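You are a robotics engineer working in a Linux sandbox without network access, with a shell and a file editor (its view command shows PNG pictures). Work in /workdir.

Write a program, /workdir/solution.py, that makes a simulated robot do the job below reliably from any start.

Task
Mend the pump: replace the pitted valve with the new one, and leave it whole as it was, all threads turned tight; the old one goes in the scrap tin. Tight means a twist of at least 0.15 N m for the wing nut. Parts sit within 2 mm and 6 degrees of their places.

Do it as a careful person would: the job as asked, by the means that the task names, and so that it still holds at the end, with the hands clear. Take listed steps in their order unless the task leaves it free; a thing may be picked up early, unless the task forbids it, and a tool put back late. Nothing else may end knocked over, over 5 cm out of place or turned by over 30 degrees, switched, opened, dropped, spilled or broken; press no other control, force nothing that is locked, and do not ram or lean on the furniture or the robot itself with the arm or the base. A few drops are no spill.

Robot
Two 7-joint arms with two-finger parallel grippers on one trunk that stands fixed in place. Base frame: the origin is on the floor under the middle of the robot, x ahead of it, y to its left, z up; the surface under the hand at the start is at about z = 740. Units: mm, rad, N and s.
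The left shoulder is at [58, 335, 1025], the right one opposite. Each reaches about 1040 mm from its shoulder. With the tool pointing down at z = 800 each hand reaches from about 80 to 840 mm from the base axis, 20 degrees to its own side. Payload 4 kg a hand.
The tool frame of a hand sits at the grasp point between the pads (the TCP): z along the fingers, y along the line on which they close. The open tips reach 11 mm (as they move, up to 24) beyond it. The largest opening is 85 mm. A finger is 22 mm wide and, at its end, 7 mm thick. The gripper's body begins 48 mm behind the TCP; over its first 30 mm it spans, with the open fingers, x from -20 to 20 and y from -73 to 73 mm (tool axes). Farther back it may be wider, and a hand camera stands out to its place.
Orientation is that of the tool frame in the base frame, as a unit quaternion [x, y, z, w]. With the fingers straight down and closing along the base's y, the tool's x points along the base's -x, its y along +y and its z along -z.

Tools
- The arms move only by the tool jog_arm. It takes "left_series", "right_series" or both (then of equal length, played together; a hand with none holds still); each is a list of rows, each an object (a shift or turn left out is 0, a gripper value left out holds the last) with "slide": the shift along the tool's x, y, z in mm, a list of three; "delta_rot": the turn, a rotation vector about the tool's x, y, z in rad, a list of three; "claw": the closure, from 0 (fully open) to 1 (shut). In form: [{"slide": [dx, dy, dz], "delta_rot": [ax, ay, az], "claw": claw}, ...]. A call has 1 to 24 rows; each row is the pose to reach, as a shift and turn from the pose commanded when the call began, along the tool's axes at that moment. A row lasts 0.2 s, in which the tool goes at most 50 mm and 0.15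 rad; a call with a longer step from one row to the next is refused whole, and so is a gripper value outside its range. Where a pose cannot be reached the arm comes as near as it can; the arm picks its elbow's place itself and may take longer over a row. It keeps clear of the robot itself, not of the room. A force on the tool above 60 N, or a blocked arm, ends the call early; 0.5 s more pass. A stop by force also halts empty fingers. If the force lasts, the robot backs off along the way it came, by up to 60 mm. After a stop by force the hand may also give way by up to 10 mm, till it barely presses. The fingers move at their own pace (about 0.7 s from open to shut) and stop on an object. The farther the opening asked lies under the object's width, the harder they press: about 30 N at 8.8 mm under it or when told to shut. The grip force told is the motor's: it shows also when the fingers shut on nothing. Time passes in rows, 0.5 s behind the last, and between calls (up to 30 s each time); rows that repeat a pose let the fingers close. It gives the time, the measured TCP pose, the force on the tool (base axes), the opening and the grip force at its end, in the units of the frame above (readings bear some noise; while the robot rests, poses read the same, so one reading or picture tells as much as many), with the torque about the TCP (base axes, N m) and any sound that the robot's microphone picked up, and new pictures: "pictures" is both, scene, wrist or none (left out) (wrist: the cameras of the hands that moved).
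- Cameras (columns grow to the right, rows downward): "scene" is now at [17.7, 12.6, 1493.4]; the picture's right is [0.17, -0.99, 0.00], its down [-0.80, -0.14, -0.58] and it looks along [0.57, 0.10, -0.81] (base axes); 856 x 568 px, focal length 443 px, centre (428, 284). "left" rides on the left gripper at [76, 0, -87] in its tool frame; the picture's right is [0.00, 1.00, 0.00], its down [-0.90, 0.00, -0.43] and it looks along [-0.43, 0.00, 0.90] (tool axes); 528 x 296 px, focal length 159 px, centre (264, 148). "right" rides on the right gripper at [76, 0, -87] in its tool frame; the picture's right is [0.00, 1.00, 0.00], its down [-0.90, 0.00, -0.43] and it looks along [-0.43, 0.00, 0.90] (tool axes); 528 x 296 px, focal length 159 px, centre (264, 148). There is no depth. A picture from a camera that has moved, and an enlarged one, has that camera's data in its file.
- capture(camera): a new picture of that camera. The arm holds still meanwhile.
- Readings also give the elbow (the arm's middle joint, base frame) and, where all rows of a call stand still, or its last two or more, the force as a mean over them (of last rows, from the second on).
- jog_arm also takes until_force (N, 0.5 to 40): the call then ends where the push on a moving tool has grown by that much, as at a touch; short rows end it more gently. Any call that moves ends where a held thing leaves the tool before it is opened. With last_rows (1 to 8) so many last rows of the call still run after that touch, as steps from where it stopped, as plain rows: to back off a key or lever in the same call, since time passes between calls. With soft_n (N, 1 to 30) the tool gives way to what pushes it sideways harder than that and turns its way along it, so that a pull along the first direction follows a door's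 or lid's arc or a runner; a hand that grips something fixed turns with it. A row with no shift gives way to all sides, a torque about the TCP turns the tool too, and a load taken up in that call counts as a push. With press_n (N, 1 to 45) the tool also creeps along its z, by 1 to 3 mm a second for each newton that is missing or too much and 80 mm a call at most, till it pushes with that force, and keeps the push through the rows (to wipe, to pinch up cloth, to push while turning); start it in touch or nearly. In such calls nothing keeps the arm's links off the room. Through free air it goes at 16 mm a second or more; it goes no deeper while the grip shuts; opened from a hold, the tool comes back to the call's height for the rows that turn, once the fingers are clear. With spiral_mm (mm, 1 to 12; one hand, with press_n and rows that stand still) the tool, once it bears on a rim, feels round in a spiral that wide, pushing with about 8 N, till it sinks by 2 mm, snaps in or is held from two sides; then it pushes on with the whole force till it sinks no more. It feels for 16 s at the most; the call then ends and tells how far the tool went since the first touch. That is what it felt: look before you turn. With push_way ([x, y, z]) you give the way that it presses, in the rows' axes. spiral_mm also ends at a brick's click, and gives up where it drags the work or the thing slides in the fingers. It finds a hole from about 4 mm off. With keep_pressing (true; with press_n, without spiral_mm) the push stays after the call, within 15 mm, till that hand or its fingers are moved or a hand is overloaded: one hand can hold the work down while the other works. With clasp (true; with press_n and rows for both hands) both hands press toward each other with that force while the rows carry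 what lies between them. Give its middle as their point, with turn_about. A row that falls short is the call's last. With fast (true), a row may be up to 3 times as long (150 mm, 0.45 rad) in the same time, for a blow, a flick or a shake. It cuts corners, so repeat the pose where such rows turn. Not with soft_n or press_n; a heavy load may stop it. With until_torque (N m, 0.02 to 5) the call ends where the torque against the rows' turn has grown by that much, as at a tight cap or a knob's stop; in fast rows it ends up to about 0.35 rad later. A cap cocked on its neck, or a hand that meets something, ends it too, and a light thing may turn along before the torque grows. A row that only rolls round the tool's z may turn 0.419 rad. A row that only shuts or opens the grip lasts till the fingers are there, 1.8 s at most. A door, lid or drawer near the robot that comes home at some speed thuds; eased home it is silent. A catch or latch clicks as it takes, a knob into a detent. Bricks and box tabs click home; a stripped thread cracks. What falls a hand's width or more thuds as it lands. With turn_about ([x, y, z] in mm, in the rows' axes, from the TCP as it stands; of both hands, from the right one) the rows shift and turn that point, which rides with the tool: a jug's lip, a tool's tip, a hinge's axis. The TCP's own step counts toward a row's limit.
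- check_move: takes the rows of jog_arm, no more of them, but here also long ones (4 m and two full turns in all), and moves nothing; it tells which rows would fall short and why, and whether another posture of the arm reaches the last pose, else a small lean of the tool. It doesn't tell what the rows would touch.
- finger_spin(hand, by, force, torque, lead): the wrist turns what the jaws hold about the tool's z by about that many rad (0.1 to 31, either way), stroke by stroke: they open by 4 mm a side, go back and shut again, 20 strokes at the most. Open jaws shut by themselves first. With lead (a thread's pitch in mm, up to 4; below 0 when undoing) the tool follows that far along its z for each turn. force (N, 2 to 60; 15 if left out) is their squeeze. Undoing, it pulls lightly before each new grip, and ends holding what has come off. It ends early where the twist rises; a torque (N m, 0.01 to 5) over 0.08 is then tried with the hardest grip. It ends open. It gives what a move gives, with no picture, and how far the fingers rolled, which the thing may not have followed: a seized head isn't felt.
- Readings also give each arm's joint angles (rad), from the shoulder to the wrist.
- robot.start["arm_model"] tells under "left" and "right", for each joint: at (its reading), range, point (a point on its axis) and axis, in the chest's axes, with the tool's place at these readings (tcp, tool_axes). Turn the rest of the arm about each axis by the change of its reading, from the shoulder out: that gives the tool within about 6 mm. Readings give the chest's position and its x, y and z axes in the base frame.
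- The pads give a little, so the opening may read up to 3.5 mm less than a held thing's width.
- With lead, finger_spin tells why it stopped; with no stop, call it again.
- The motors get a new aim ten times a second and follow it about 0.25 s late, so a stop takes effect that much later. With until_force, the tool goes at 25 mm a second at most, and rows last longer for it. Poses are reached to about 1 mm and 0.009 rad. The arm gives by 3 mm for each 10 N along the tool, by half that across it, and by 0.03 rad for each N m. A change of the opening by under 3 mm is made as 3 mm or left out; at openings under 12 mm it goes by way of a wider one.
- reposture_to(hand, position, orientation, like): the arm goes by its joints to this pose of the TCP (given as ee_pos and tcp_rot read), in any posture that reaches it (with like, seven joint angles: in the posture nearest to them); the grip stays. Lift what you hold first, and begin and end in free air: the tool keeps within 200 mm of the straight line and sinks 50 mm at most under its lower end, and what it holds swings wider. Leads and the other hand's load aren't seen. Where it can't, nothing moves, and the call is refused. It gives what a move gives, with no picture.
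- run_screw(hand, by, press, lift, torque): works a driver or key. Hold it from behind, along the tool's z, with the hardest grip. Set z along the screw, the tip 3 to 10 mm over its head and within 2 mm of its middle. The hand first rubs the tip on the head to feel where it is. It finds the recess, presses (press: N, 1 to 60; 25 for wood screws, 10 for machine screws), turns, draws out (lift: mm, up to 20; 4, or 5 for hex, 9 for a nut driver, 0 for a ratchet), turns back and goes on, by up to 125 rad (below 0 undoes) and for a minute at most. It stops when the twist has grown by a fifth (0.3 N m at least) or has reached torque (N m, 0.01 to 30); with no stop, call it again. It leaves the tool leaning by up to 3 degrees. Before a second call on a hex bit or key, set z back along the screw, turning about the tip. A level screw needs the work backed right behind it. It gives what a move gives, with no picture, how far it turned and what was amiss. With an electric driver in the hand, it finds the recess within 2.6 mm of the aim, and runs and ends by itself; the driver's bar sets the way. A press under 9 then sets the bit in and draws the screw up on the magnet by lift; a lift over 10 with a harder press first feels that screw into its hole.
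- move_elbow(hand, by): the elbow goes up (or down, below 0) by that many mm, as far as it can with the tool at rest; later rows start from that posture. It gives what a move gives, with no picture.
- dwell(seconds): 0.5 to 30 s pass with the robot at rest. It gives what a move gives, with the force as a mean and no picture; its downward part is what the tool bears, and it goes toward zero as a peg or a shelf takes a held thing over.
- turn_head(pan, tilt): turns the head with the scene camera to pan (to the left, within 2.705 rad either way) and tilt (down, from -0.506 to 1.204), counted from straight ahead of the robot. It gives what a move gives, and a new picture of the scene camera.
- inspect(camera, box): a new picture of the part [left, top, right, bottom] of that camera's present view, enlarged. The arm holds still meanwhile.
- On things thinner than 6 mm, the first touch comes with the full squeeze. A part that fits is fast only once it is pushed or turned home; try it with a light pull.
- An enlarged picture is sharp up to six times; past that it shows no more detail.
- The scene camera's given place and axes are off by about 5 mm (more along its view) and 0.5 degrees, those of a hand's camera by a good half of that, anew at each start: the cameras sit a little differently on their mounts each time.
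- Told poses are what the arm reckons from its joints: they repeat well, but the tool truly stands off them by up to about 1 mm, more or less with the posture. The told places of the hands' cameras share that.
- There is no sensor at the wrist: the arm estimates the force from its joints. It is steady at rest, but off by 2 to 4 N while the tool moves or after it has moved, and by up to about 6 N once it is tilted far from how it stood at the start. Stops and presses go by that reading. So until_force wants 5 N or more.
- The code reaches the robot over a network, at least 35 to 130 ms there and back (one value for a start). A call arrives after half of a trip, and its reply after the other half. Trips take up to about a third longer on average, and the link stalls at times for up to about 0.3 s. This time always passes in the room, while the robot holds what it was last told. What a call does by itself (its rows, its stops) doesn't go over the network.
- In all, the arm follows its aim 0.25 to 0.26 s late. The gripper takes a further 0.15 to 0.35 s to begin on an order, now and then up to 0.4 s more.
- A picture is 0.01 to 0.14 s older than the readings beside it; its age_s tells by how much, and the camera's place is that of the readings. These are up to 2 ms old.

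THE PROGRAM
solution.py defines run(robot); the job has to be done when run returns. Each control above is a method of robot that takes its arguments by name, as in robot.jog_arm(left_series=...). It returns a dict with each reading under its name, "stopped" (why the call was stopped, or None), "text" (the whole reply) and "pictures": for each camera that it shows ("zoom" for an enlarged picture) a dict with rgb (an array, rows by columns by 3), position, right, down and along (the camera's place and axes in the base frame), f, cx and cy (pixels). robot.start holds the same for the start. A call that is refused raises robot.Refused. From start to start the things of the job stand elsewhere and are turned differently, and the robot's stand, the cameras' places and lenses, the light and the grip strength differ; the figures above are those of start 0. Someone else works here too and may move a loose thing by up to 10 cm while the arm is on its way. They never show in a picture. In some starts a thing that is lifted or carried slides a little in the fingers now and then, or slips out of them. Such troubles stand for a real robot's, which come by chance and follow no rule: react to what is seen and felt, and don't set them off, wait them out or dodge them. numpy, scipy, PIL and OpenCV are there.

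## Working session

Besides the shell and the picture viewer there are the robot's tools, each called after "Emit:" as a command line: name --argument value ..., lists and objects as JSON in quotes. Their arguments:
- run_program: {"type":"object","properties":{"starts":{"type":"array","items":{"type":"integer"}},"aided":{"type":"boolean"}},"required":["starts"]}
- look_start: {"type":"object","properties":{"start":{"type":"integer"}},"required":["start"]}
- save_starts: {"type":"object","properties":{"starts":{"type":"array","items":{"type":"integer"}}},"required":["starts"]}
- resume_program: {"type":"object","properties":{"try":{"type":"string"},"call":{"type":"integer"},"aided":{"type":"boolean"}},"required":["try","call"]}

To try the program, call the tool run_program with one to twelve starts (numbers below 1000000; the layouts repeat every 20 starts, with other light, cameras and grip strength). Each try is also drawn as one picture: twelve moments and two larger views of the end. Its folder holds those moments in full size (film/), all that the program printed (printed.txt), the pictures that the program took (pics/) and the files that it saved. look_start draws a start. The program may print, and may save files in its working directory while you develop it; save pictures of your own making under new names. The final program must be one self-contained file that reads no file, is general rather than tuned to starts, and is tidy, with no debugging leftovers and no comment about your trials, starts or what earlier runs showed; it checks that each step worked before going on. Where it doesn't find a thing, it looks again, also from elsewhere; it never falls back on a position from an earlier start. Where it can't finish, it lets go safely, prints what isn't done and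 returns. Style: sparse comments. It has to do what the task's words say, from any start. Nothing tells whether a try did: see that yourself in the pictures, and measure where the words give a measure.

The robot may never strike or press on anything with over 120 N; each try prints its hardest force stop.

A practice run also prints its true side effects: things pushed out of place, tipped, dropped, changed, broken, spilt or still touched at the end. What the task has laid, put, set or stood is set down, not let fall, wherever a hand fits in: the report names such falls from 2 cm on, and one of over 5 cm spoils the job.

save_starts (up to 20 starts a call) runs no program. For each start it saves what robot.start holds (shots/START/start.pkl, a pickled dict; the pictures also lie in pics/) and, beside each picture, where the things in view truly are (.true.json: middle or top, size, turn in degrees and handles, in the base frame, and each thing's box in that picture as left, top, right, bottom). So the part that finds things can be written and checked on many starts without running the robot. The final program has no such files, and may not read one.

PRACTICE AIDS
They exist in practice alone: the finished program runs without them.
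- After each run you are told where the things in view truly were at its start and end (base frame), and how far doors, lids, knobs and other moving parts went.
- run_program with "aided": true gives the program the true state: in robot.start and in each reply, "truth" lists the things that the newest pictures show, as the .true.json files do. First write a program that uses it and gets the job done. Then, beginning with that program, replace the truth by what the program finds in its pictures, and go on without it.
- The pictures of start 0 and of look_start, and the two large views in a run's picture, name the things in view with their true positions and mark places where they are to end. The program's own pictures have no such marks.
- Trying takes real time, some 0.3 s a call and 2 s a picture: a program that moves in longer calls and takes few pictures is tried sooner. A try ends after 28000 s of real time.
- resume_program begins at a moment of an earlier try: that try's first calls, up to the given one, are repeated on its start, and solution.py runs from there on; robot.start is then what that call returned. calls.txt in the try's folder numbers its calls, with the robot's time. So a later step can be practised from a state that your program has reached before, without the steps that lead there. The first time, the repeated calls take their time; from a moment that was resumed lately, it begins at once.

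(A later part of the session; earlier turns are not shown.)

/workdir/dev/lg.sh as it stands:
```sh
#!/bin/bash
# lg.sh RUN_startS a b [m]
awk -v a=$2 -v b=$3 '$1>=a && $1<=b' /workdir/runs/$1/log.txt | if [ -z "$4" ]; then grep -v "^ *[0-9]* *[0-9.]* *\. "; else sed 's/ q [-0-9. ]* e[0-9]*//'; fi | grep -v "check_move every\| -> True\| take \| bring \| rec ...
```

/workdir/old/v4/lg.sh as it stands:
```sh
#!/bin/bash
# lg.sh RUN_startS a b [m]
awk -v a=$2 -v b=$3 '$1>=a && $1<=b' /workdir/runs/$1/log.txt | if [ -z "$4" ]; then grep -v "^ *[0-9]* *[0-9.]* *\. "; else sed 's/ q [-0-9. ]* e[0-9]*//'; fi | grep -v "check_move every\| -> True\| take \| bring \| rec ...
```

Emit:
run_program --starts '[84,126,129,132,134,140,141,142,143,145,147,150]' --aided true

```text
start 84: the program ran to its end; ended at 1157 s after 566 calls; force stops 0; side effects: none; picture: runs/033_start84/film.png
truly, at the start (base frame, mm): new valve middle [600.0, 58.0, 773.0], turned -125.0 degrees; air vessel middle [665.0, -50.0, 838.0], turned -90.0 degrees; clamp bar middle [665.0, -50.0, 864.0], turned -90.0 degrees; wing nut middle [665.0, -10.0, 879.0], turned -90.0 degrees; wing nut middle [665.0, -90.0, 879.0], turned -90.0 degrees; pump tin top [730.0, -225.0, 759.0], turned -90.0 degrees; grease cup middle [525.0, 265.0, 758.0], turned -90.0 degrees; safety valve middle [605.0, 265.0, 769.0], turned -90.0 degrees; grease cup middle [525.0, 335.0, 758.0], turned -90.0 degrees; engine lamp middle [603.0, 335.0, 773.0], turned -90.0 degrees; engine lamp middle [523.0, 400.0, 773.0], turned -90.0 degrees; feed pump middle [695.0, -50.0, 817.0], turned -90.0 degrees; pump kit board middle [660.0, -50.0, 758.0], turned -90.0 degrees; whistle middle [605.0, 400.0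, 777.0], turned -90.0 degrees
truly, at the end (base frame, mm): new valve middle [665.0, -49.0, 816.0], turned -131.0 degrees; air vessel middle [665.0, -49.0, 838.0], turned -94.0 degrees; clamp bar middle [665.0, -49.0, 864.0], turned -90.0 degrees; wing nut middle [665.0, -9.0, 879.0], turned 139.0 degrees; wing nut middle [665.0, -89.0, 879.0], turned -33.0 degrees; pitted valve middle [730.0, -223.0, 777.0], turned -5.0 degrees; pump tin top [730.0, -225.0, 759.0], turned -90.0 degrees; engine lamp middle [523.0, 400.0, 773.0], turned -90.0 degrees; whistle middle [605.0, 400.0, 777.0], turned -90.0 degrees; grease cup middle [525.0, 335.0, 758.0], turned -90.0 degrees; wooden tray middle [620.0, -470.0, 754.0], turned -90.0 degrees; engine lamp middle [603.0, 335.0, 773.0], turned -90.0 degrees; grease cup middle [525.0, 265.0, 758.0], turned -90.0 degrees; safety valve middle [605.0, 265.0, 769.0], turned -90.0 degrees; carrying block middle [720.0, 345.0, 752.0], turned -90.0 degrees; scrap tin middle [730.0, -225.0, 766.0], turned -90.0 degrees
[176] DROP pitted valve [  0.2  -0.1 184.9]
[177] Trouble: the pitted valve slipped out of the fingers.
[291] DROP left wing nut [  1.   39.6 184.4]
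[292] Trouble: the left wing nut slipped out of the fingers.
[316] DROP left wing nut [-13.7 191.6 184.4]
[317] Trouble: the left wing nut slipped out of the fingers.
[344] Trouble: the fingers did not close on the left wing nut.
[566] The pump is mended.

start 126: the program ran to its end; ended at 975 s after 427 calls; force stops 0; side effects: none; picture: runs/033_start126/film.png
truly, at the start (base frame, mm): new valve middle [619.0, 282.0, 754.0], turned 70.0 degrees; air vessel middle [515.0, 0.0, 838.0], turned -90.0 degrees; clamp bar middle [515.0, 0.0, 864.0], turned -90.0 degrees; wing nut middle [515.0, 40.0, 879.0], turned -90.0 degrees; wing nut middle [515.0, -40.0, 879.0], turned -90.0 degrees; pump tin top [580.0, -175.0, 759.0], turned -90.0 degrees; feed pump middle [545.0, 0.0, 817.0], turned -90.0 degrees; scrap tin middle [580.0, -175.0, 766.0], turned -90.0 degrees; pump kit board middle [510.0, 0.0, 758.0], turned -90.0 degrees; grease cup middle [375.0, 315.0, 758.0], turned -90.0 degrees; safety valve middle [455.0, 315.0, 769.0], turned -90.0 degrees
truly, at the end (base frame, mm): new valve middle [428.0, 228.0, 773.0], turned -79.0 degrees; air vessel middle [515.0, 0.0, 838.0], turned -90.0 degrees; clamp bar middle [515.0, 0.0, 864.0], turned -90.0 degrees; wing nut middle [392.0, -282.0, 756.0], turned 105.0 degrees; wing nut middle [515.0, -40.0, 879.0], turned -90.0 degrees; pump tin top [580.0, -175.0, 759.0], turned -90.0 degrees; whistle middle [455.0, 450.0, 777.0], turned -90.0 degrees; engine lamp middle [453.0, 385.0, 773.0], turned -90.0 degrees; engine lamp middle [373.0, 450.0, 773.0], turned -90.0 degrees; wooden tray middle [470.0, -420.0, 754.0], turned -90.0 degrees; carrying block middle [570.0, 395.0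, 752.0], turned -90.0 degrees; grease cup middle [375.0, 385.0, 758.0], turned -90.0 degrees; safety valve middle [455.0, 315.0, 769.0], turned -90.0 degrees; grease cup middle [375.0, 315.0, 758.0], turned -90.0 degrees; duster middle [723.0, -410.0, 753.0], its own corners [[613.0, -308.0, 745.0], [622.0, -523.0, 741.0], [830.0, -538.0, 741.0], [834.0, -285.0, 741.0]], 37% lying open; scrap tin middle [580.0, -175.0, 766.0], turned -90.0 degrees
[111] DROP left wing nut [ 27.1  77.2 185.6]
[112] Trouble: the left wing nut slipped out of the fingers.
[153] DROP left wing nut [ 48.8 109.7 162.1]
[154] Trouble: the left wing nut slipped out of the fingers.
[243] DROP left wing nut [ -57.4 -200.9  184.7]
[244] Trouble: the left wing nut slipped out of the fingers.
[265] Trouble: something is in the way of the fingers at the left wing nut.
[279] Trouble: something is in the way of the fingers at the left wing nut.
[330] Trouble: something is in the way of the fingers at the left wing nut.
[344] Trouble: something is in the way of the fingers at the left wing nut.
[359] Trouble: something is in the way of the fingers at the left wing nut.
[381] Trouble: something is in the way of the fingers at the left wing nut.
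[383] Trouble: the right arm did not get through.
[403] Trouble: something is in the way of the fingers at the left wing nut.
[419] Trouble: something is in the way of the fingers at the left wing nut.
[421] Trouble: the right arm did not get through.
[427] Not done: take the left wing nut off; take the right wing nut off; take the clamp bar off; take the air vessel off; put the pitted valve in the scrap tin; fit the new valve; fit the air vessel; fit the clamp bar; tighten the left wing nut; tighten the right wing nut.

start 129: the program ran to its end; ended at 1203 s after 590 calls; force stops 0; side effects: none; picture: runs/033_start129/film.png
truly, at the start (base frame, mm): new valve middle [448.0, 282.0, 773.0], turned -164.0 degrees; air vessel middle [465.0, 50.0, 838.0], turned -90.0 degrees; clamp bar middle [465.0, 50.0, 864.0], turned -90.0 degrees; wing nut middle [465.0, 90.0, 879.0], turned -90.0 degrees; wing nut middle [465.0, 10.0, 879.0], turned -90.0 degrees; pump tin top [530.0, -125.0, 759.0], turned -90.0 degrees; feed pump middle [495.0, 50.0, 817.0], turned -90.0 degrees; safety valve middle [405.0, 365.0, 769.0], turned -90.0 degrees; pump kit board middle [460.0, 50.0, 758.0], turned -90.0 degrees; grease cup middle [325.0, 365.0, 758.0], turned -90.0 degrees; engine lamp middle [403.0, 435.0, 773.0], turned -90.0 degrees; grease cup middle [325.0, 435.0, 758.0], turned -90.0 degrees; scrap tin middle [530.0, -125.0, 766.0], turned -90.0 degrees; carrying block middle [520.0, 445.0, 752.0], turned -90.0 degrees; whistle middle [405.0, 500.0, 777.0], turned -90.0 degrees
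truly, at the end (base frame, mm): new valve middle [465.0, 48.0, 816.0], turned 87.0 degrees; air vessel middle [466.0, 49.0, 838.0], turned -86.0 degrees; clamp bar middle [466.0, 49.0, 864.0], turned -90.0 degrees; wing nut middle [465.0, 89.0, 879.0], turned 83.0 degrees; wing nut middle [465.0, 9.0, 879.0], turned 87.0 degrees; pitted valve middle [509.0, -122.0, 771.0], turned 166.0 degrees; pump tin top [529.0, -130.0, 759.0], turned -93.0 degrees; whistle middle [405.0, 500.0, 777.0], turned -90.0 degrees; engine lamp middle [403.0, 435.0, 773.0], turned -90.0 degrees; carrying block middle [520.0, 445.0, 752.0], turned -90.0 degrees; safety valve middle [405.0, 365.0, 769.0], turned -90.0 degrees; wooden tray middle [420.0, -370.0, 754.0], turned -90.0 degrees; engine lamp middle [323.0, 500.0, 773.0], turned -90.0 degrees; grease cup middle [325.0, 435.0, 758.0], turned -90.0 degrees; grease cup middle [325.0, 365.0, 758.0], turned -90.0 degrees; duster middle [673.0, -360.0, 753.0], its own corners [[563.0, -258.0, 745.0], [572.0, -473.0, 741.0], [780.0, -488.0, 741.0], [784.0, -235.0, 741.0]], 37% lying open
[128] DROP right wing nut [ -24.6 -115.9   81.4]
[129] Trouble: the right wing nut slipped out of the fingers.
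[220] DROP pitted valve [ -0.5  -1.3 185. ]
[221] Trouble: the pitted valve slipped out of the fingers.
[286] DROP new valve [  0.3  -1.6 185.2]
[287] Trouble: the new valve slipped out of the fingers.
[590] The pump is mended.

start 132: the program ran to its end; ended at 1128 s after 531 calls; force stops 0; side effects: none; picture: runs/033_start132/film.png
truly, at the start (base frame, mm): new valve middle [373.0, 47.0, 773.0], turned 49.0 degrees; air vessel middle [465.0, 50.0, 838.0], turned -90.0 degrees; clamp bar middle [465.0, 50.0, 864.0], turned -90.0 degrees; wing nut middle [465.0, 90.0, 879.0], turned -90.0 degrees; wing nut middle [465.0, 10.0, 879.0], turned -90.0 degrees; pump tin top [530.0, -125.0, 759.0], turned -90.0 degrees; safety valve middle [405.0, 365.0, 769.0], turned -90.0 degrees; engine lamp middle [403.0, 435.0, 773.0], turned -90.0 degrees; grease cup middle [325.0, 365.0, 758.0], turned -90.0 degrees; carrying block middle [520.0, 445.0, 752.0], turned -90.0 degrees; feed pump middle [495.0, 50.0, 817.0], turned -90.0 degrees; whistle middle [405.0, 500.0, 777.0], turned -90.0 degrees; grease cup middle [325.0, 435.0, 758.0], turned -90.0 degrees; pump kit board middle [460.0, 50.0, 758.0], turned -90.0 degrees; scrap tin middle [530.0, -125.0, 766.0], turned -90.0 degrees; engine lamp middle [323.0, 500.0, 773.0], turned -90.0 degrees
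truly, at the end (base frame, mm): new valve middle [467.0, 49.0, 816.0], turned 90.0 degrees; air vessel middle [467.0, 49.0, 838.0], turned -91.0 degrees; clamp bar middle [467.0, 49.0, 864.0], turned -90.0 degrees; wing nut middle [467.0, 89.0, 879.0], turned -94.0 degrees; wing nut middle [467.0, 9.0, 879.0], turned -93.0 degrees; pitted valve middle [532.0, -124.0, 777.0], turned 0.0 degrees; pump tin top [531.0, -125.0, 759.0], turned -90.0 degrees; whistle middle [405.0, 500.0, 777.0], turned -90.0 degrees; engine lamp middle [403.0, 435.0, 773.0], turned -90.0 degrees; carrying block middle [520.0, 445.0, 752.0], turned -90.0 degrees; safety valve middle [405.0, 365.0, 769.0], turned -90.0 degrees; wooden tray middle [420.0, -370.0, 754.0], turned -90.0 degrees; engine lamp middle [323.0, 500.0, 773.0], turned -90.0 degrees; grease cup middle [325.0, 435.0, 758.0], turned -90.0 degrees; grease cup middle [325.0, 365.0, 758.0], turned -90.0 degrees; duster middle [673.0, -360.0, 753.0], its own corners [[563.0, -258.0, 745.0], [572.0, -473.0, 741.0], [780.0, -488.0, 741.0], [784.0, -235.0, 741.0]], 37% lying open
[118] DROP right wing nut [  0.7 -40.7 168.7]
[119] Trouble: the right wing nut slipped out of the fingers.
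[155] DROP right wing nut [ -19.7 -116.2  184.7]
[156] Trouble: the right wing nut slipped out of the fingers.
[225] Trouble: the air vessel slipped out of the fingers.
[268] DROP pitted valve [  0.4  -2.1 105.6]
[269] Trouble: the pitted valve slipped out of the fingers.
[531] The pump is mended.

start 134: the program ran to its end; ended at 514 s after 267 calls; force stops 0; side effects: none; picture: runs/033_start134/film.png
truly, at the start (base frame, mm): new valve middle [460.0, 225.0, 773.0], turned -79.0 degrees; air vessel middle [515.0, 100.0, 838.0], turned -90.0 degrees; clamp bar middle [515.0, 100.0, 864.0], turned -90.0 degrees; wing nut middle [515.0, 140.0, 879.0], turned -90.0 degrees; wing nut middle [515.0, 60.0, 879.0], turned -90.0 degrees; pump tin top [580.0, -75.0, 759.0], turned -90.0 degrees; feed pump middle [545.0, 100.0, 817.0], turned -90.0 degrees; safety valve middle [455.0, 415.0, 769.0], turned -90.0 degrees; pump kit board middle [510.0, 100.0, 758.0], turned -90.0 degrees; scrap tin middle [580.0, -75.0, 766.0], turned -90.0 degrees; grease cup middle [375.0, 415.0, 758.0], turned -90.0 degrees; engine lamp middle [453.0, 485.0, 773.0], turned -90.0 degrees; wooden tray middle [470.0, -320.0, 754.0], turned -90.0 degrees; grease cup middle [375.0, 485.0, 758.0], turned -90.0 degrees; carrying block middle [570.0, 495.0, 752.0], turned -90.0 degrees; whistle middle [455.0, 550.0, 777.0], turned -90.0 degrees
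truly, at the end (base frame, mm): new valve middle [460.0, 225.0, 773.0], turned -79.0 degrees; air vessel middle [515.0, 100.0, 838.0], turned -90.0 degrees; clamp bar middle [515.0, 100.0, 864.0], turned -90.0 degrees; wing nut middle [467.0, -13.0, 763.0], turned 152.0 degrees; wing nut middle [515.0, 60.0, 879.0], turned -90.0 degrees; pump tin top [580.0, -75.0, 759.0], turned -90.0 degrees; engine lamp middle [453.0, 485.0, 773.0], turned -90.0 degrees; whistle middle [455.0, 550.0, 777.0], turned -90.0 degrees; safety valve middle [455.0, 415.0, 769.0], turned -90.0 degrees; grease cup middle [375.0, 485.0, 758.0], turned -90.0 degrees; carrying block middle [570.0, 495.0, 752.0], turned -90.0 degrees; engine lamp middle [373.0, 550.0, 773.0], turned -90.0 degrees; grease cup middle [375.0, 415.0, 758.0], turned -90.0 degrees; wooden tray middle [470.0, -320.0, 754.0], turned -90.0 degrees; duster middle [723.0, -310.0, 753.0], its own corners [[613.0, -208.0, 745.0], [623.0, -422.0, 741.0], [830.0, -438.0, 741.0], [834.0, -185.0, 741.0]], 37% lying open; leaflet middle [858.0, 520.0, 873.0], turned -90.0 degrees
[64] DROP left wing nut [ 43.3 105.3 184.5]
[65] Trouble: the left wing nut slipped out of the fingers.
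[97] DROP left wing nut [ 60.5 118.3 185.4]
[98] Trouble: the left wing nut slipped out of the fingers.
[182] Trouble: the right arm did not get through.
[190] Trouble: the right arm did not get through.
[198] Trouble: the right arm did not get through.
[206] Trouble: the right arm did not get through.
[214] Trouble: the right arm did not get through.
[222] Trouble: the right arm did not get through.
[230] Trouble: the right arm did not get through.
[238] Trouble: the right arm did not get through.
[246] Trouble: the right arm did not get through.
[254] Trouble: the right arm did not get through.
[267] Not done: take the left wing nut off; take the right wing nut off; take the clamp bar off; take the air vessel off; put the pitted valve in the scrap tin; fit the new valve; fit the air vessel; fit the clamp bar; tighten the left wing nut; tighten the right wing nut.

start 140: the program ran to its end; ended at 1892 s after 793 calls; force stops 0; side effects: pump vessel on the floor; picture: runs/033_start140/film.png
truly, at the start (base frame, mm): new valve middle [721.0, 251.0, 773.0], turned -132.0 degrees; air vessel middle [615.0, 50.0, 838.0], turned -90.0 degrees; clamp bar middle [615.0, 50.0, 864.0], turned -90.0 degrees; wing nut middle [615.0, 90.0, 879.0], turned -90.0 degrees; wing nut middle [615.0, 10.0, 879.0], turned -90.0 degrees; pump tin top [625.0, -89.0, 759.0], turned -86.0 degrees; scrap tin middle [625.0, -89.0, 766.0], turned -86.0 degrees; feed pump middle [645.0, 50.0, 817.0], turned -90.0 degrees; pump kit board middle [610.0, 50.0, 758.0], turned -90.0 degrees; grease cup middle [475.0, 365.0, 758.0], turned -90.0 degrees; wooden tray middle [570.0, -370.0, 754.0], turned -90.0 degrees; safety valve middle [555.0, 365.0, 769.0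], turned -90.0 degrees; grease cup middle [475.0, 435.0, 758.0], turned -90.0 degrees
truly, at the end (base frame, mm): new valve middle [616.0, 49.0, 816.0], turned -54.0 degrees; air vessel middle [589.0, 197.0, 18.0], turned 75.0 degrees; clamp bar middle [583.0, 214.0, 760.0], turned 90.0 degrees; wing nut middle [679.0, 158.0, 765.0], turned -99.0 degrees; wing nut middle [531.0, 147.0, 765.0], turned 11.0 degrees; pitted valve middle [627.0, -87.0, 777.0], turned 0.0 degrees; pump tin top [625.0, -89.0, 759.0], turned -86.0 degrees; engine lamp middle [473.0, 500.0, 773.0], turned -90.0 degrees; whistle middle [555.0, 500.0, 777.0], turned -90.0 degrees; grease cup middle [475.0, 435.0, 758.0], turned -90.0 degrees; engine lamp middle [553.0, 435.0, 773.0], turned -90.0 degrees; grease cup middle [475.0, 365.0, 758.0], turned -90.0 degrees; safety valve middle [555.0, 365.0, 769.0], turned -90.0 degrees; wooden tray middle [570.0, -370.0, 754.0], turned -90.0 degrees; carrying block middle [670.0, 445.0, 752.0], turned -90.0 degrees; duster middle [823.0, -360.0, 753.0], its own corners [[713.0, -258.0, 745.0], [722.0, -473.0, 741.0], [930.0, -488.0, 741.0], [934.0, -235.0, 741.0]], 37% lying open
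[124] DROP right wing nut [-48.2 111.7 122.6]
[125] Trouble: the right wing nut slipped out of the fingers.
[154] Trouble: the right wing nut is not where it was.
[227] Trouble: the right wing nut slipped out of the fingers.
[304] DROP clamp bar [-27.7 139.6 184.6]
[305] Trouble: the clamp bar slipped out of the fingers.
[416] DROP air vessel [-55.6 -18.6 185. ]
[417] Trouble: the air vessel slipped out of the fingers.
[461] Trouble: the air vessel is not to be found.
[499] Trouble: the air vessel is not to be found.
[539] Trouble: the air vessel is not to be found.
[579] Trouble: the air vessel is not to be found.
[618] Trouble: the air vessel is not to be found.
[656] Trouble: the air vessel is not to be found.
[681] Trouble: the fingers did not close on the air vessel.
[706] Trouble: the air vessel is not where it was.
[720] Trouble: the air vessel is not where it was.
[765] Trouble: the air vessel is not to be found.
[783] Trouble: the air vessel is not where it was.
[793] Not done: fit the air vessel; fit the clamp bar; tighten the left wing nut; tighten the right wing nut.

start 141: the program ran to its end; ended at 1362 s after 679 calls; force stops 0; side effects: none; picture: runs/033_start141/film.png
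truly, at the start (base frame, mm): new valve middle [565.0, 121.0, 773.0], turned 31.0 degrees; air vessel middle [515.0, 0.0, 838.0], turned -90.0 degrees; clamp bar middle [515.0, 0.0, 864.0], turned -90.0 degrees; wing nut middle [515.0, 40.0, 879.0], turned -90.0 degrees; wing nut middle [515.0, -40.0, 879.0], turned -90.0 degrees; pump tin top [580.0, -175.0, 759.0], turned -90.0 degrees; grease cup middle [375.0, 315.0, 758.0], turned -90.0 degrees
truly, at the end (base frame, mm): new valve middle [516.0, 1.0, 816.0], turned -22.0 degrees; air vessel middle [516.0, 0.0, 838.0], turned 100.0 degrees; clamp bar middle [515.0, 0.0, 864.0], turned -90.0 degrees; wing nut middle [515.0, 41.0, 879.0], turned 142.0 degrees; wing nut middle [515.0, -39.0, 879.0], turned 99.0 degrees; pitted valve middle [601.0, -176.0, 771.0], turned 111.0 degrees; pump tin top [581.0, -175.0, 759.0], turned -90.0 degrees; whistle middle [455.0, 450.0, 777.0], turned -90.0 degrees; engine lamp middle [453.0, 385.0, 773.0], turned -90.0 degrees; engine lamp middle [373.0, 450.0, 773.0], turned -90.0 degrees; wooden tray middle [470.0, -420.0, 754.0], turned -90.0 degrees; carrying block middle [570.0, 395.0, 752.0], turned -90.0 degrees; grease cup middle [375.0, 385.0, 758.0], turned -90.0 degrees; safety valve middle [455.0, 315.0, 769.0], turned -90.0 degrees; grease cup middle [375.0, 315.0, 758.0], turned -90.0 degrees; duster middle [723.0, -410.0, 753.0], its own corners [[613.0, -308.0, 745.0], [623.0, -522.0, 741.0], [830.0, -538.0, 741.0], [834.0, -285.0, 741.0]], 37% lying open
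[160] DROP air vessel [  0.4  -0.8 104.2]
[183] DROP pitted valve [ -0.1  -1.3 183.7]
[184] Trouble: the pitted valve slipped out of the fingers.
[235] Trouble: the new valve slipped out of the fingers.
[368] DROP air vessel [  0.9  -0.5 184.2]
[369] Trouble: the air vessel slipped out of the fingers.
[422] Trouble: the air vessel slipped out of the fingers.
[594] Trouble: the right wing nut slipped out of the fingers.
[679] The pump is mended.

start 142: the program ran to its end; ended at 1125 s after 544 calls; force stops 0; side effects: none; picture: runs/033_start142/film.png
truly, at the start (base frame, mm): new valve middle [449.0, 229.0, 773.0], turned 159.0 degrees; air vessel middle [465.0, 0.0, 838.0], turned -90.0 degrees; clamp bar middle [465.0, 0.0, 864.0], turned -90.0 degrees; wing nut middle [465.0, 40.0, 879.0], turned -90.0 degrees; wing nut middle [465.0, -40.0, 879.0], turned -90.0 degrees; pump tin top [530.0, -175.0, 759.0], turned -90.0 degrees; scrap tin middle [530.0, -175.0, 766.0], turned -90.0 degrees; feed pump middle [495.0, 0.0, 817.0], turned -90.0 degrees; pump kit board middle [460.0, 0.0, 758.0], turned -90.0 degrees; safety valve middle [405.0, 315.0, 769.0], turned -90.0 degrees; grease cup middle [325.0, 315.0, 758.0], turned -90.0 degrees; engine lamp middle [403.0, 385.0, 773.0], turned -90.0 degrees; grease cup middle [325.0, 385.0, 758.0], turned -90.0 degrees; wooden tray middle [420.0, -420.0, 754.0], turned -90.0 degrees; whistle middle [405.0, 450.0, 777.0], turned -90.0 degrees
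truly, at the end (base frame, mm): new valve middle [466.0, 0.0, 816.0], turned 167.0 degrees; air vessel middle [466.0, 0.0, 838.0], turned -105.0 degrees; clamp bar middle [465.0, 0.0, 864.0], turned -90.0 degrees; wing nut middle [466.0, 40.0, 879.0], turned 84.0 degrees; wing nut middle [465.0, -40.0, 879.0], turned -34.0 degrees; pitted valve middle [531.0, -173.0, 777.0], turned 0.0 degrees; pump tin top [530.0, -175.0, 759.0], turned -90.0 degrees; whistle middle [405.0, 450.0, 777.0], turned -90.0 degrees; engine lamp middle [403.0, 385.0, 773.0], turned -90.0 degrees; carrying block middle [520.0, 395.0, 752.0], turned -90.0 degrees; wooden tray middle [420.0, -420.0, 754.0], turned -90.0 degrees; engine lamp middle [323.0, 450.0, 773.0], turned -90.0 degrees; safety valve middle [405.0, 315.0, 769.0], turned -90.0 degrees; grease cup middle [325.0, 385.0, 758.0], turned -90.0 degrees; duster middle [673.0, -410.0, 753.0], its own corners [[563.0, -308.0, 745.0], [573.0, -522.0, 741.0], [780.0, -538.0, 741.0], [784.0, -285.0, 741.0]], 37% lying open; grease cup middle [325.0, 315.0, 758.0], turned -90.0 degrees
[159] DROP air vessel [ -0.2   0.1 185. ]
[160] Trouble: the air vessel slipped out of the fingers.
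[364] DROP right wing nut [ -17.8 -110.1  184.9]
[365] Trouble: the right wing nut slipped out of the fingers.
[394] DROP right wing nut [-54.5 205.4  81.9]
[395] Trouble: the right wing nut slipped out of the fingers.
[418] Trouble: the right wing nut is not where it was.
[544] The pump is mended.

start 143: the program ran to its end; ended at 1043 s after 519 calls; force stops 0; side effects: pump worn was dropped, not set down; picture: runs/033_start143/film.png
truly, at the start (base frame, mm): new valve middle [584.0, 55.0, 773.0], turned -68.0 degrees; air vessel middle [465.0, -100.0, 838.0], turned -90.0 degrees; clamp bar middle [465.0, -100.0, 864.0], turned -90.0 degrees; wing nut middle [465.0, -60.0, 879.0], turned -90.0 degrees; wing nut middle [465.0, -140.0, 879.0], turned -90.0 degrees; pump tin top [530.0, -275.0, 759.0], turned -90.0 degrees; scrap tin middle [530.0, -275.0, 766.0], turned -90.0 degrees; feed pump middle [495.0, -100.0, 817.0], turned -90.0 degrees; pump kit board middle [460.0, -100.0, 758.0], turned -90.0 degrees; wooden tray middle [420.0, -520.0, 754.0], turned -90.0 degrees; safety valve middle [405.0, 215.0, 769.0], turned -90.0 degrees; grease cup middle [325.0, 215.0, 758.0], turned -90.0 degrees
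truly, at the end (base frame, mm): new valve middle [465.0, -99.0, 816.0], turned 22.0 degrees; air vessel middle [466.0, -99.0, 838.0], turned -100.0 degrees; clamp bar middle [466.0, -99.0, 864.0], turned -90.0 degrees; wing nut middle [466.0, -59.0, 879.0], turned 133.0 degrees; wing nut middle [465.0, -139.0, 879.0], turned -48.0 degrees; pitted valve middle [558.0, -306.0, 774.0], turned 15.0 degrees; pump tin top [530.0, -275.0, 759.0], turned -90.0 degrees; wooden tray middle [420.0, -520.0, 754.0], turned -90.0 degrees; whistle middle [405.0, 350.0, 777.0], turned -90.0 degrees; engine lamp middle [323.0, 350.0, 773.0], turned -90.0 degrees; carrying block middle [520.0, 295.0, 752.0], turned -90.0 degrees; engine lamp middle [403.0, 285.0, 773.0], turned -90.0 degrees; scrap tin middle [530.0, -275.0, 766.0], turned -90.0 degrees; duster middle [673.0, -510.0, 753.0], its own corners [[563.0, -408.0, 745.0], [573.0, -622.0, 741.0], [780.0, -638.0, 741.0], [784.0, -385.0, 741.0]], 37% lying open; grease cup middle [325.0, 285.0, 758.0], turned -90.0 degrees; safety valve middle [405.0, 215.0, 769.0], turned -90.0 degrees
[68] DROP left wing nut [  0.3  94.5 185.1]
[69] Trouble: the left wing nut slipped out of the fingers.
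[207] DROP clamp bar [  0.1   0.1 185. ]
[208] Trouble: the clamp bar slipped out of the fingers.
[268] DROP pitted valve [  45.4 -151.6  184.6]
[269] Trouble: the pitted valve slipped out of the fingers.
[519] The pump is mended.

start 145: the program ran to its end; ended at 1119 s after 552 calls; force stops 0; side effects: none; picture: runs/033_start145/film.png
truly, at the start (base frame, mm): new valve middle [491.0, 4.0, 773.0], turned 12.0 degrees; air vessel middle [565.0, -100.0, 838.0], turned -90.0 degrees; clamp bar middle [565.0, -100.0, 864.0], turned -90.0 degrees; wing nut middle [565.0, -60.0, 879.0], turned -90.0 degrees; wing nut middle [565.0, -140.0, 879.0], turned -90.0 degrees; pump tin top [630.0, -275.0, 759.0], turned -90.0 degrees; grease cup middle [425.0, 215.0, 758.0], turned -90.0 degrees; safety valve middle [505.0, 215.0, 769.0], turned -90.0 degrees; grease cup middle [425.0, 285.0, 758.0], turned -90.0 degrees; engine lamp middle [503.0, 285.0, 773.0], turned -90.0 degrees
truly, at the end (base frame, mm): new valve middle [567.0, -99.0, 816.0], turned 14.0 degrees; air vessel middle [567.0, -99.0, 838.0], turned -89.0 degrees; clamp bar middle [567.0, -99.0, 864.0], turned -90.0 degrees; wing nut middle [567.0, -59.0, 879.0], turned -37.0 degrees; wing nut middle [567.0, -139.0, 879.0], turned -33.0 degrees; pitted valve middle [632.0, -272.0, 777.0], turned -1.0 degrees; pump tin top [631.0, -275.0, 759.0], turned -90.0 degrees; whistle middle [505.0, 350.0, 777.0], turned -90.0 degrees; wooden tray middle [520.0, -520.0, 754.0], turned -90.0 degrees; engine lamp middle [423.0, 350.0, 773.0], turned -90.0 degrees; engine lamp middle [503.0, 285.0, 773.0], turned -90.0 degrees; grease cup middle [425.0, 285.0, 758.0], turned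 -90.0 degrees; carrying block middle [620.0, 295.0, 752.0], turned -90.0 degrees; scrap tin middle [631.0, -275.0, 766.0], turned -90.0 degrees; safety valve middle [505.0, 215.0, 769.0], turned -90.0 degrees; grease cup middle [425.0, 215.0, 758.0], turned -90.0 degrees
[154] DROP air vessel [  1.5  -0.3 184.6]
[155] Trouble: the air vessel slipped out of the fingers.
[244] DROP air vessel [-42.3 -43.1 184.6]
[245] Trouble: the air vessel slipped out of the fingers.
[315] Trouble: something is in the way of the fingers at the clamp bar.
[368] Trouble: the clamp bar does not go home.
[394] DROP left wing nut [  0.9 116.1 118.3]
[395] Trouble: the left wing nut slipped out of the fingers.
[552] The pump is mended.

start 147: the program ran to its end; ended at 1970 s after 858 calls; force stops 0; side effects: pump valve on the floor; picture: runs/033_start147/film.png
truly, at the start (base frame, mm): new valve middle [553.0, 71.0, 767.0], turned -105.0 degrees; air vessel middle [565.0, -100.0, 838.0], turned -90.0 degrees; clamp bar middle [565.0, -100.0, 864.0], turned -90.0 degrees; wing nut middle [565.0, -60.0, 879.0], turned -90.0 degrees; wing nut middle [565.0, -140.0, 879.0], turned -90.0 degrees; pump tin top [575.0, -239.0, 759.0], turned 7.0 degrees; scrap tin middle [575.0, -239.0, 766.0], turned 7.0 degrees; safety valve middle [505.0, 215.0, 769.0], turned -90.0 degrees; wooden tray middle [520.0, -520.0, 754.0], turned -90.0 degrees; grease cup middle [425.0, 215.0, 758.0], turned -90.0 degrees; feed pump middle [595.0, -100.0, 817.0], turned -90.0 degrees; pump kit board middle [560.0, -100.0, 758.0], turned -90.0 degrees; engine lamp middle [503.0, 285.0, 773.0], turned -90.0 degrees; grease cup middle [425.0, 285.0, 758.0], turned -90.0 degrees
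truly, at the end (base frame, mm): new valve middle [432.0, 12.0, 12.0], turned -105.0 degrees; air vessel middle [513.0, 60.0, 782.0], turned -90.0 degrees; clamp bar middle [462.0, -128.0, 760.0], turned -90.0 degrees; wing nut middle [565.0, 15.0, 765.0], turned -95.0 degrees; wing nut middle [637.0, 4.0, 765.0], turned 87.0 degrees; pitted valve middle [575.0, -240.0, 777.0], turned 0.0 degrees; pump tin top [575.0, -239.0, 759.0], turned 7.0 degrees; whistle middle [505.0, 350.0, 777.0], turned -90.0 degrees; wooden tray middle [520.0, -520.0, 754.0], turned -90.0 degrees; engine lamp middle [423.0, 350.0, 773.0], turned -90.0 degrees; engine lamp middle [503.0, 285.0, 773.0], turned -90.0 degrees; grease cup middle [425.0, 285.0, 758.0], turned -90.0 degrees; carrying block middle [620.0, 295.0, 752.0], turned -90.0 degrees; safety valve middle [505.0, 215.0, 769.0], turned -90.0 degrees; scrap tin middle [575.0, -239.0, 766.0], turned 7.0 degrees; grease cup middle [425.0, 215.0, 758.0], turned -90.0 degrees
[231] DROP new valve [-44.2  -0.4 185. ]
[232] Trouble: the new valve slipped out of the fingers.
[293] Trouble: the new valve is not to be found.
[355] Trouble: the new valve is not to be found.
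[414] Trouble: the new valve is not to be found.
[470] Trouble: the new valve is not to be found.
[526] Trouble: the new valve is not to be found.
[581] Trouble: the new valve is not to be found.
[633] Trouble: the new valve is not to be found.
[687] Trouble: the new valve is not to be found.
[741] Trouble: the new valve is not to be found.
[799] Trouble: the new valve is not to be found.
[852] Trouble: the new valve is not to be found.
[858] Not done: fit the new valve; fit the air vessel; fit the clamp bar; tighten the left wing nut; tighten the right wing nut.

start 150: the program ran to its end; ended at 1122 s after 554 calls; force stops 0; side effects: none; picture: runs/033_start150/film.png
truly, at the start (base frame, mm): new valve middle [704.0, 148.0, 773.0], turned 76.0 degrees; air vessel middle [565.0, 50.0, 838.0], turned -90.0 degrees; clamp bar middle [565.0, 50.0, 864.0], turned -90.0 degrees; wing nut middle [565.0, 90.0, 879.0], turned -90.0 degrees; wing nut middle [565.0, 10.0, 879.0], turned -90.0 degrees; pump tin top [630.0, -125.0, 759.0], turned -90.0 degrees; scrap tin middle [630.0, -125.0, 766.0], turned -90.0 degrees; wooden tray middle [520.0, -370.0, 754.0], turned -90.0 degrees; feed pump middle [595.0, 50.0, 817.0], turned -90.0 degrees; pump kit board middle [560.0, 50.0, 758.0], turned -90.0 degrees
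truly, at the end (base frame, mm): new valve middle [567.0, 49.0, 816.0], turned 164.0 degrees; air vessel middle [567.0, 49.0, 838.0], turned -83.0 degrees; clamp bar middle [567.0, 50.0, 864.0], turned -90.0 degrees; wing nut middle [567.0, 89.0, 879.0], turned 86.0 degrees; wing nut middle [567.0, 9.0, 879.0], turned 82.0 degrees; pitted valve middle [633.0, -123.0, 777.0], turned 0.0 degrees; pump tin top [631.0, -125.0, 759.0], turned -90.0 degrees; whistle middle [505.0, 500.0, 777.0], turned -90.0 degrees; engine lamp middle [503.0, 435.0, 773.0], turned -90.0 degrees; engine lamp middle [423.0, 500.0, 773.0], turned -90.0 degrees; grease cup middle [425.0, 435.0, 758.0], turned -90.0 degrees; safety valve middle [505.0, 365.0, 769.0], turned -90.0 degrees; grease cup middle [425.0, 365.0, 758.0], turned -90.0 degrees; wooden tray middle [520.0, -370.0, 754.0], turned -90.0 degrees; carrying block middle [620.0, 445.0, 752.0], turned -90.0 degrees; duster middle [773.0, -360.0, 753.0], its own corners [[663.0, -258.0, 745.0], [673.0, -472.0, 741.0], [880.0, -488.0, 741.0], [884.0, -235.0, 741.0]], 37% lying open
[207] DROP new valve [  0.2  -1.4 184. ]
[208] Trouble: the new valve slipped out of the fingers.
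[252] DROP new valve [-35.3 190.5  53.4]
[253] Trouble: the new valve slipped out of the fingers.
[306] Trouble: the new valve slipped out of the fingers.
[355] Trouble: the air vessel slipped out of the fingers.
[554] The pump is mended.
```

```bash
cd /workdir; dev/lg.sh 033_start134 150 192 m | cut -c1-200
```

```text
 151 334.2 -> ([ 463.5 -106.9 755.4] 5.11)
 151 334.2 set_down left [ 463.5 -106.9 755.4] 5.11 0.00
 152 338.6 . l 16 [ 461.2 -101.5 940.9] y-1.18 w 34.0 F [-0.7, -0.2, 0.3] M 0.1 
 153 340.2 . l 5 [ 460.8 -100.7 832.8] y-1.18 w 34.0 F [-2.4, -1.0, 0.1] M 0.05 
 154 340.2 * hold left wing nut True 0.62 [-15.4 0. 12.8] -> [-15. -0.3 12. ] pitch 110.8 err [-0.2 1. 1.3] tyaw -162.0 ttilt 111
 155 341.4 . l 1 [ 461.4 -101.5 823.3] y-1.18 w 34.0 F [-2.5, 1.1, 1.6] M 0.17 
 156 344.8 . l 14 [ 461.7 -102.2 779.4] y-1.18 w 34.0 F [-0.9, 0.0, 2.0] M 0.1 TOUCH 14
 156 344.8 let_go left
 157 346.0 . l 1 [ 461.7 -102.2 779.6] y-1.18 w 50.0 F [-1.0, 0.1, 2.1] M 0.1 
 158 347.0 . l 2 [ 461.5 -101.5 830. ] y-1.18 w 49.6 F [-2.0, -0.3, 0.4] M -0.22 
 159 347.0 * follow left wing nut 0.46 [ 469. -120.3 764.5] h1.97 t101.0 err [ 0.2 -1.3 -0.4] tyaw -157.0 ttilt 90
 159 347.0 * match left wing nut 0.62 [ 468.8 -119.3 763.6] h1.97 t90.0 err [-0. -0.1 0.6] tyaw -157.0 ttilt 90
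 160 349.9 . l 3 [ 461.6 -102.3 939.9] y-1.18 w 49.6 F [-1.2, 1.3, 1.0] M 0.04 
 161 352.3 . l move_elbow [ 461.7 -102. 939.5] y-1.18 w 49.6 F [-1.8, 0.7, -0.4] M 0.05 left hand out of reach, approached as far as the arm can: row 1
 162 358.1 . l 22 [472.7 257.6 978.2] y-4.01 w 49.6 F [-1.8, -0.2, -0.1] M -0.1 
 163 361.3 . l 13 [ 480.4 470.3 1000.6] y0.60 w 49.6 F [-1.9, -0.7, 1.1] M 0.01 
 164 364.7 . r 10 [ 465. -111.7 939.7] y-0.01 w 56.4 F [1.6, -1.4, -0.1] M 0.07 
 165 364.7 * follow left wing nut 0.63 [ 467.8 -120. 764.3] h1.95 t89.6 err [-0.9 -0.8 1.3] tyaw -157.0 ttilt 90
 166 364.7 -> ([459.4 -98.3 780.9] -1.19 -0.35 34 50 True 0.00)
 167 367.7 . r 10 [459. -98.3 940.6] y-1.19 w 50.4 F [0.4, -2.4, -0.8] M 0.09 
 168 369.0 . r 3 [459.6 -97.6 940.7] y-1.19 w 50.4 F [1.6, -2.5, 0.0] M -0.14 
 169 370.4 . r 3 [459.3 -98.7 840.8] y-1.19 w 50.4 F [0.1, -0.7, 0.2] M 0.11 
 170 370.4 * follow left wing nut 0.62 [ 468.3 -119.1 763.9] h1.96 t89.9 err [-0.4 0.1 0.9] tyaw -157.0 ttilt 90
 171 370.4 -> ([459.7 -97.9 780.8] -1.18 -0.35 34 50 True 0.00)
 172 371.6 . r 1 [459. -97.6 840.8] y-1.18 w 50.4 F [1.0, -1.5, -0.3] M 0.03 
 173 375.4 . r 12 [459.8 -96.9 781. ] y-1.18 w 50.4 F [0.6, -1.0, 2.0] M -0.11 
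 174 377.3 . r 1 [459.7 -96.9 781. ] y-1.18 w 34.0 F [0.9, 0.0, 1.5] M -0.22 
 175 379.1 . r 6 [459.4 -97.5 805.8] y-1.18 w 34.0 F [1.4, -2.5, -1.2] M -0.19 
 176 381.0 . r 6 [460.1 -97.5 940.8] y-1.18 w 34.0 F [0.9, -1.0, 0.1] M -0.18 
 177 382.3 . r 3 [460. -97.3 940.6] y-1.18 w 34.0 F [0.1, -1.0, -0.5] M 0.13 
 177 382.3 put_on_board right (right)
 177 382.3 free_spot right 1.15 [-16.8 0. 25.1] h0.00 t110.2 (right)
 179 382.3 -> ([439.5 5.1 755.4] -1.57)
 179 382.3 set_down right [439.5 5.1 755.4] -1.57
 180 384.2 . r 4 [439. -11.3 939.8] y-1.57 w 34.0 F [1.2, -2.1, 0.0] M 0.03 
 181 386.6 . r 9 [439.7 -11.6 940.6] y-1.57 w 34.0 F [-0.8, -1.0, -1.1] M -0.04 
 182 388.3 . r 5 [437.6 -7.3 856.5] y-1.55 w 34.0 F [-0.9, -1.0, 0.5] M -0.14 stopped in row 5 (right hand): the arm was blocked (upper arm on something outside); the commanded pose is now t
 182 388.3 PRINT Trouble: the right arm did not get through.
 183 390.1 . r 6 [437.7 -9. 882.1] y-1.56 w 34.0 F [-1.1, -0.5, -1.5] M -0.16 
 184 391.3 . r 3 [437.8 -9.6 941.6] y-1.56 w 34.0 F [-1.1, -1.1, -0.6] M 0.06 
 185 394.5 . r 9 [437.7 -9.1 941.2] y-1.56 w 34.0 F [-1.5, -1.2, 0.5] M 0.05 
 185 394.5 lay_aside left wing nut
 185 394.5 put_on_board right (right)
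 185 394.5 free_spot right 1.15 [-16.8 0. 25.1] h0.00 t110.2 (right)
 187 394.5 -> ([439.5 5.1 755.4] -1.57)
 187 394.5 set_down right [439.5 5.1 755.4] -1.57
 188 396.5 . r 1 [439.2 -12. 940.7] y-1.57 w 34.0 F [-0.6, -0.5, 0.6] M 0.03 
 189 398.9 . r 9 [439.7 -12.6 941. ] y-1.57 w 34.0 F [1.3, -0.6, -1.2] M 0.24 
 190 401.1 . r 5 [434.9 -6.5 888.2] y-1.56 w 34.0 F [0.2, -3.4, -1.3] M 0.29 stopped in row 4 (right hand): the arm was blocked; the commanded pose is now the measured one
 190 401.1 PRINT Trouble: the right arm did not get through.
 191 402.9 . r 6 [434.7 -6.2 913. ] y-1.56 w 34.0 F [-0.6, -0.6, -2.5] M -0.02 
 192 403.9 . r 2 [435.4 -6. 940.3] y-1.56 w 34.0 F [-2.0, -0.3, -1.3] M -0.31 
```

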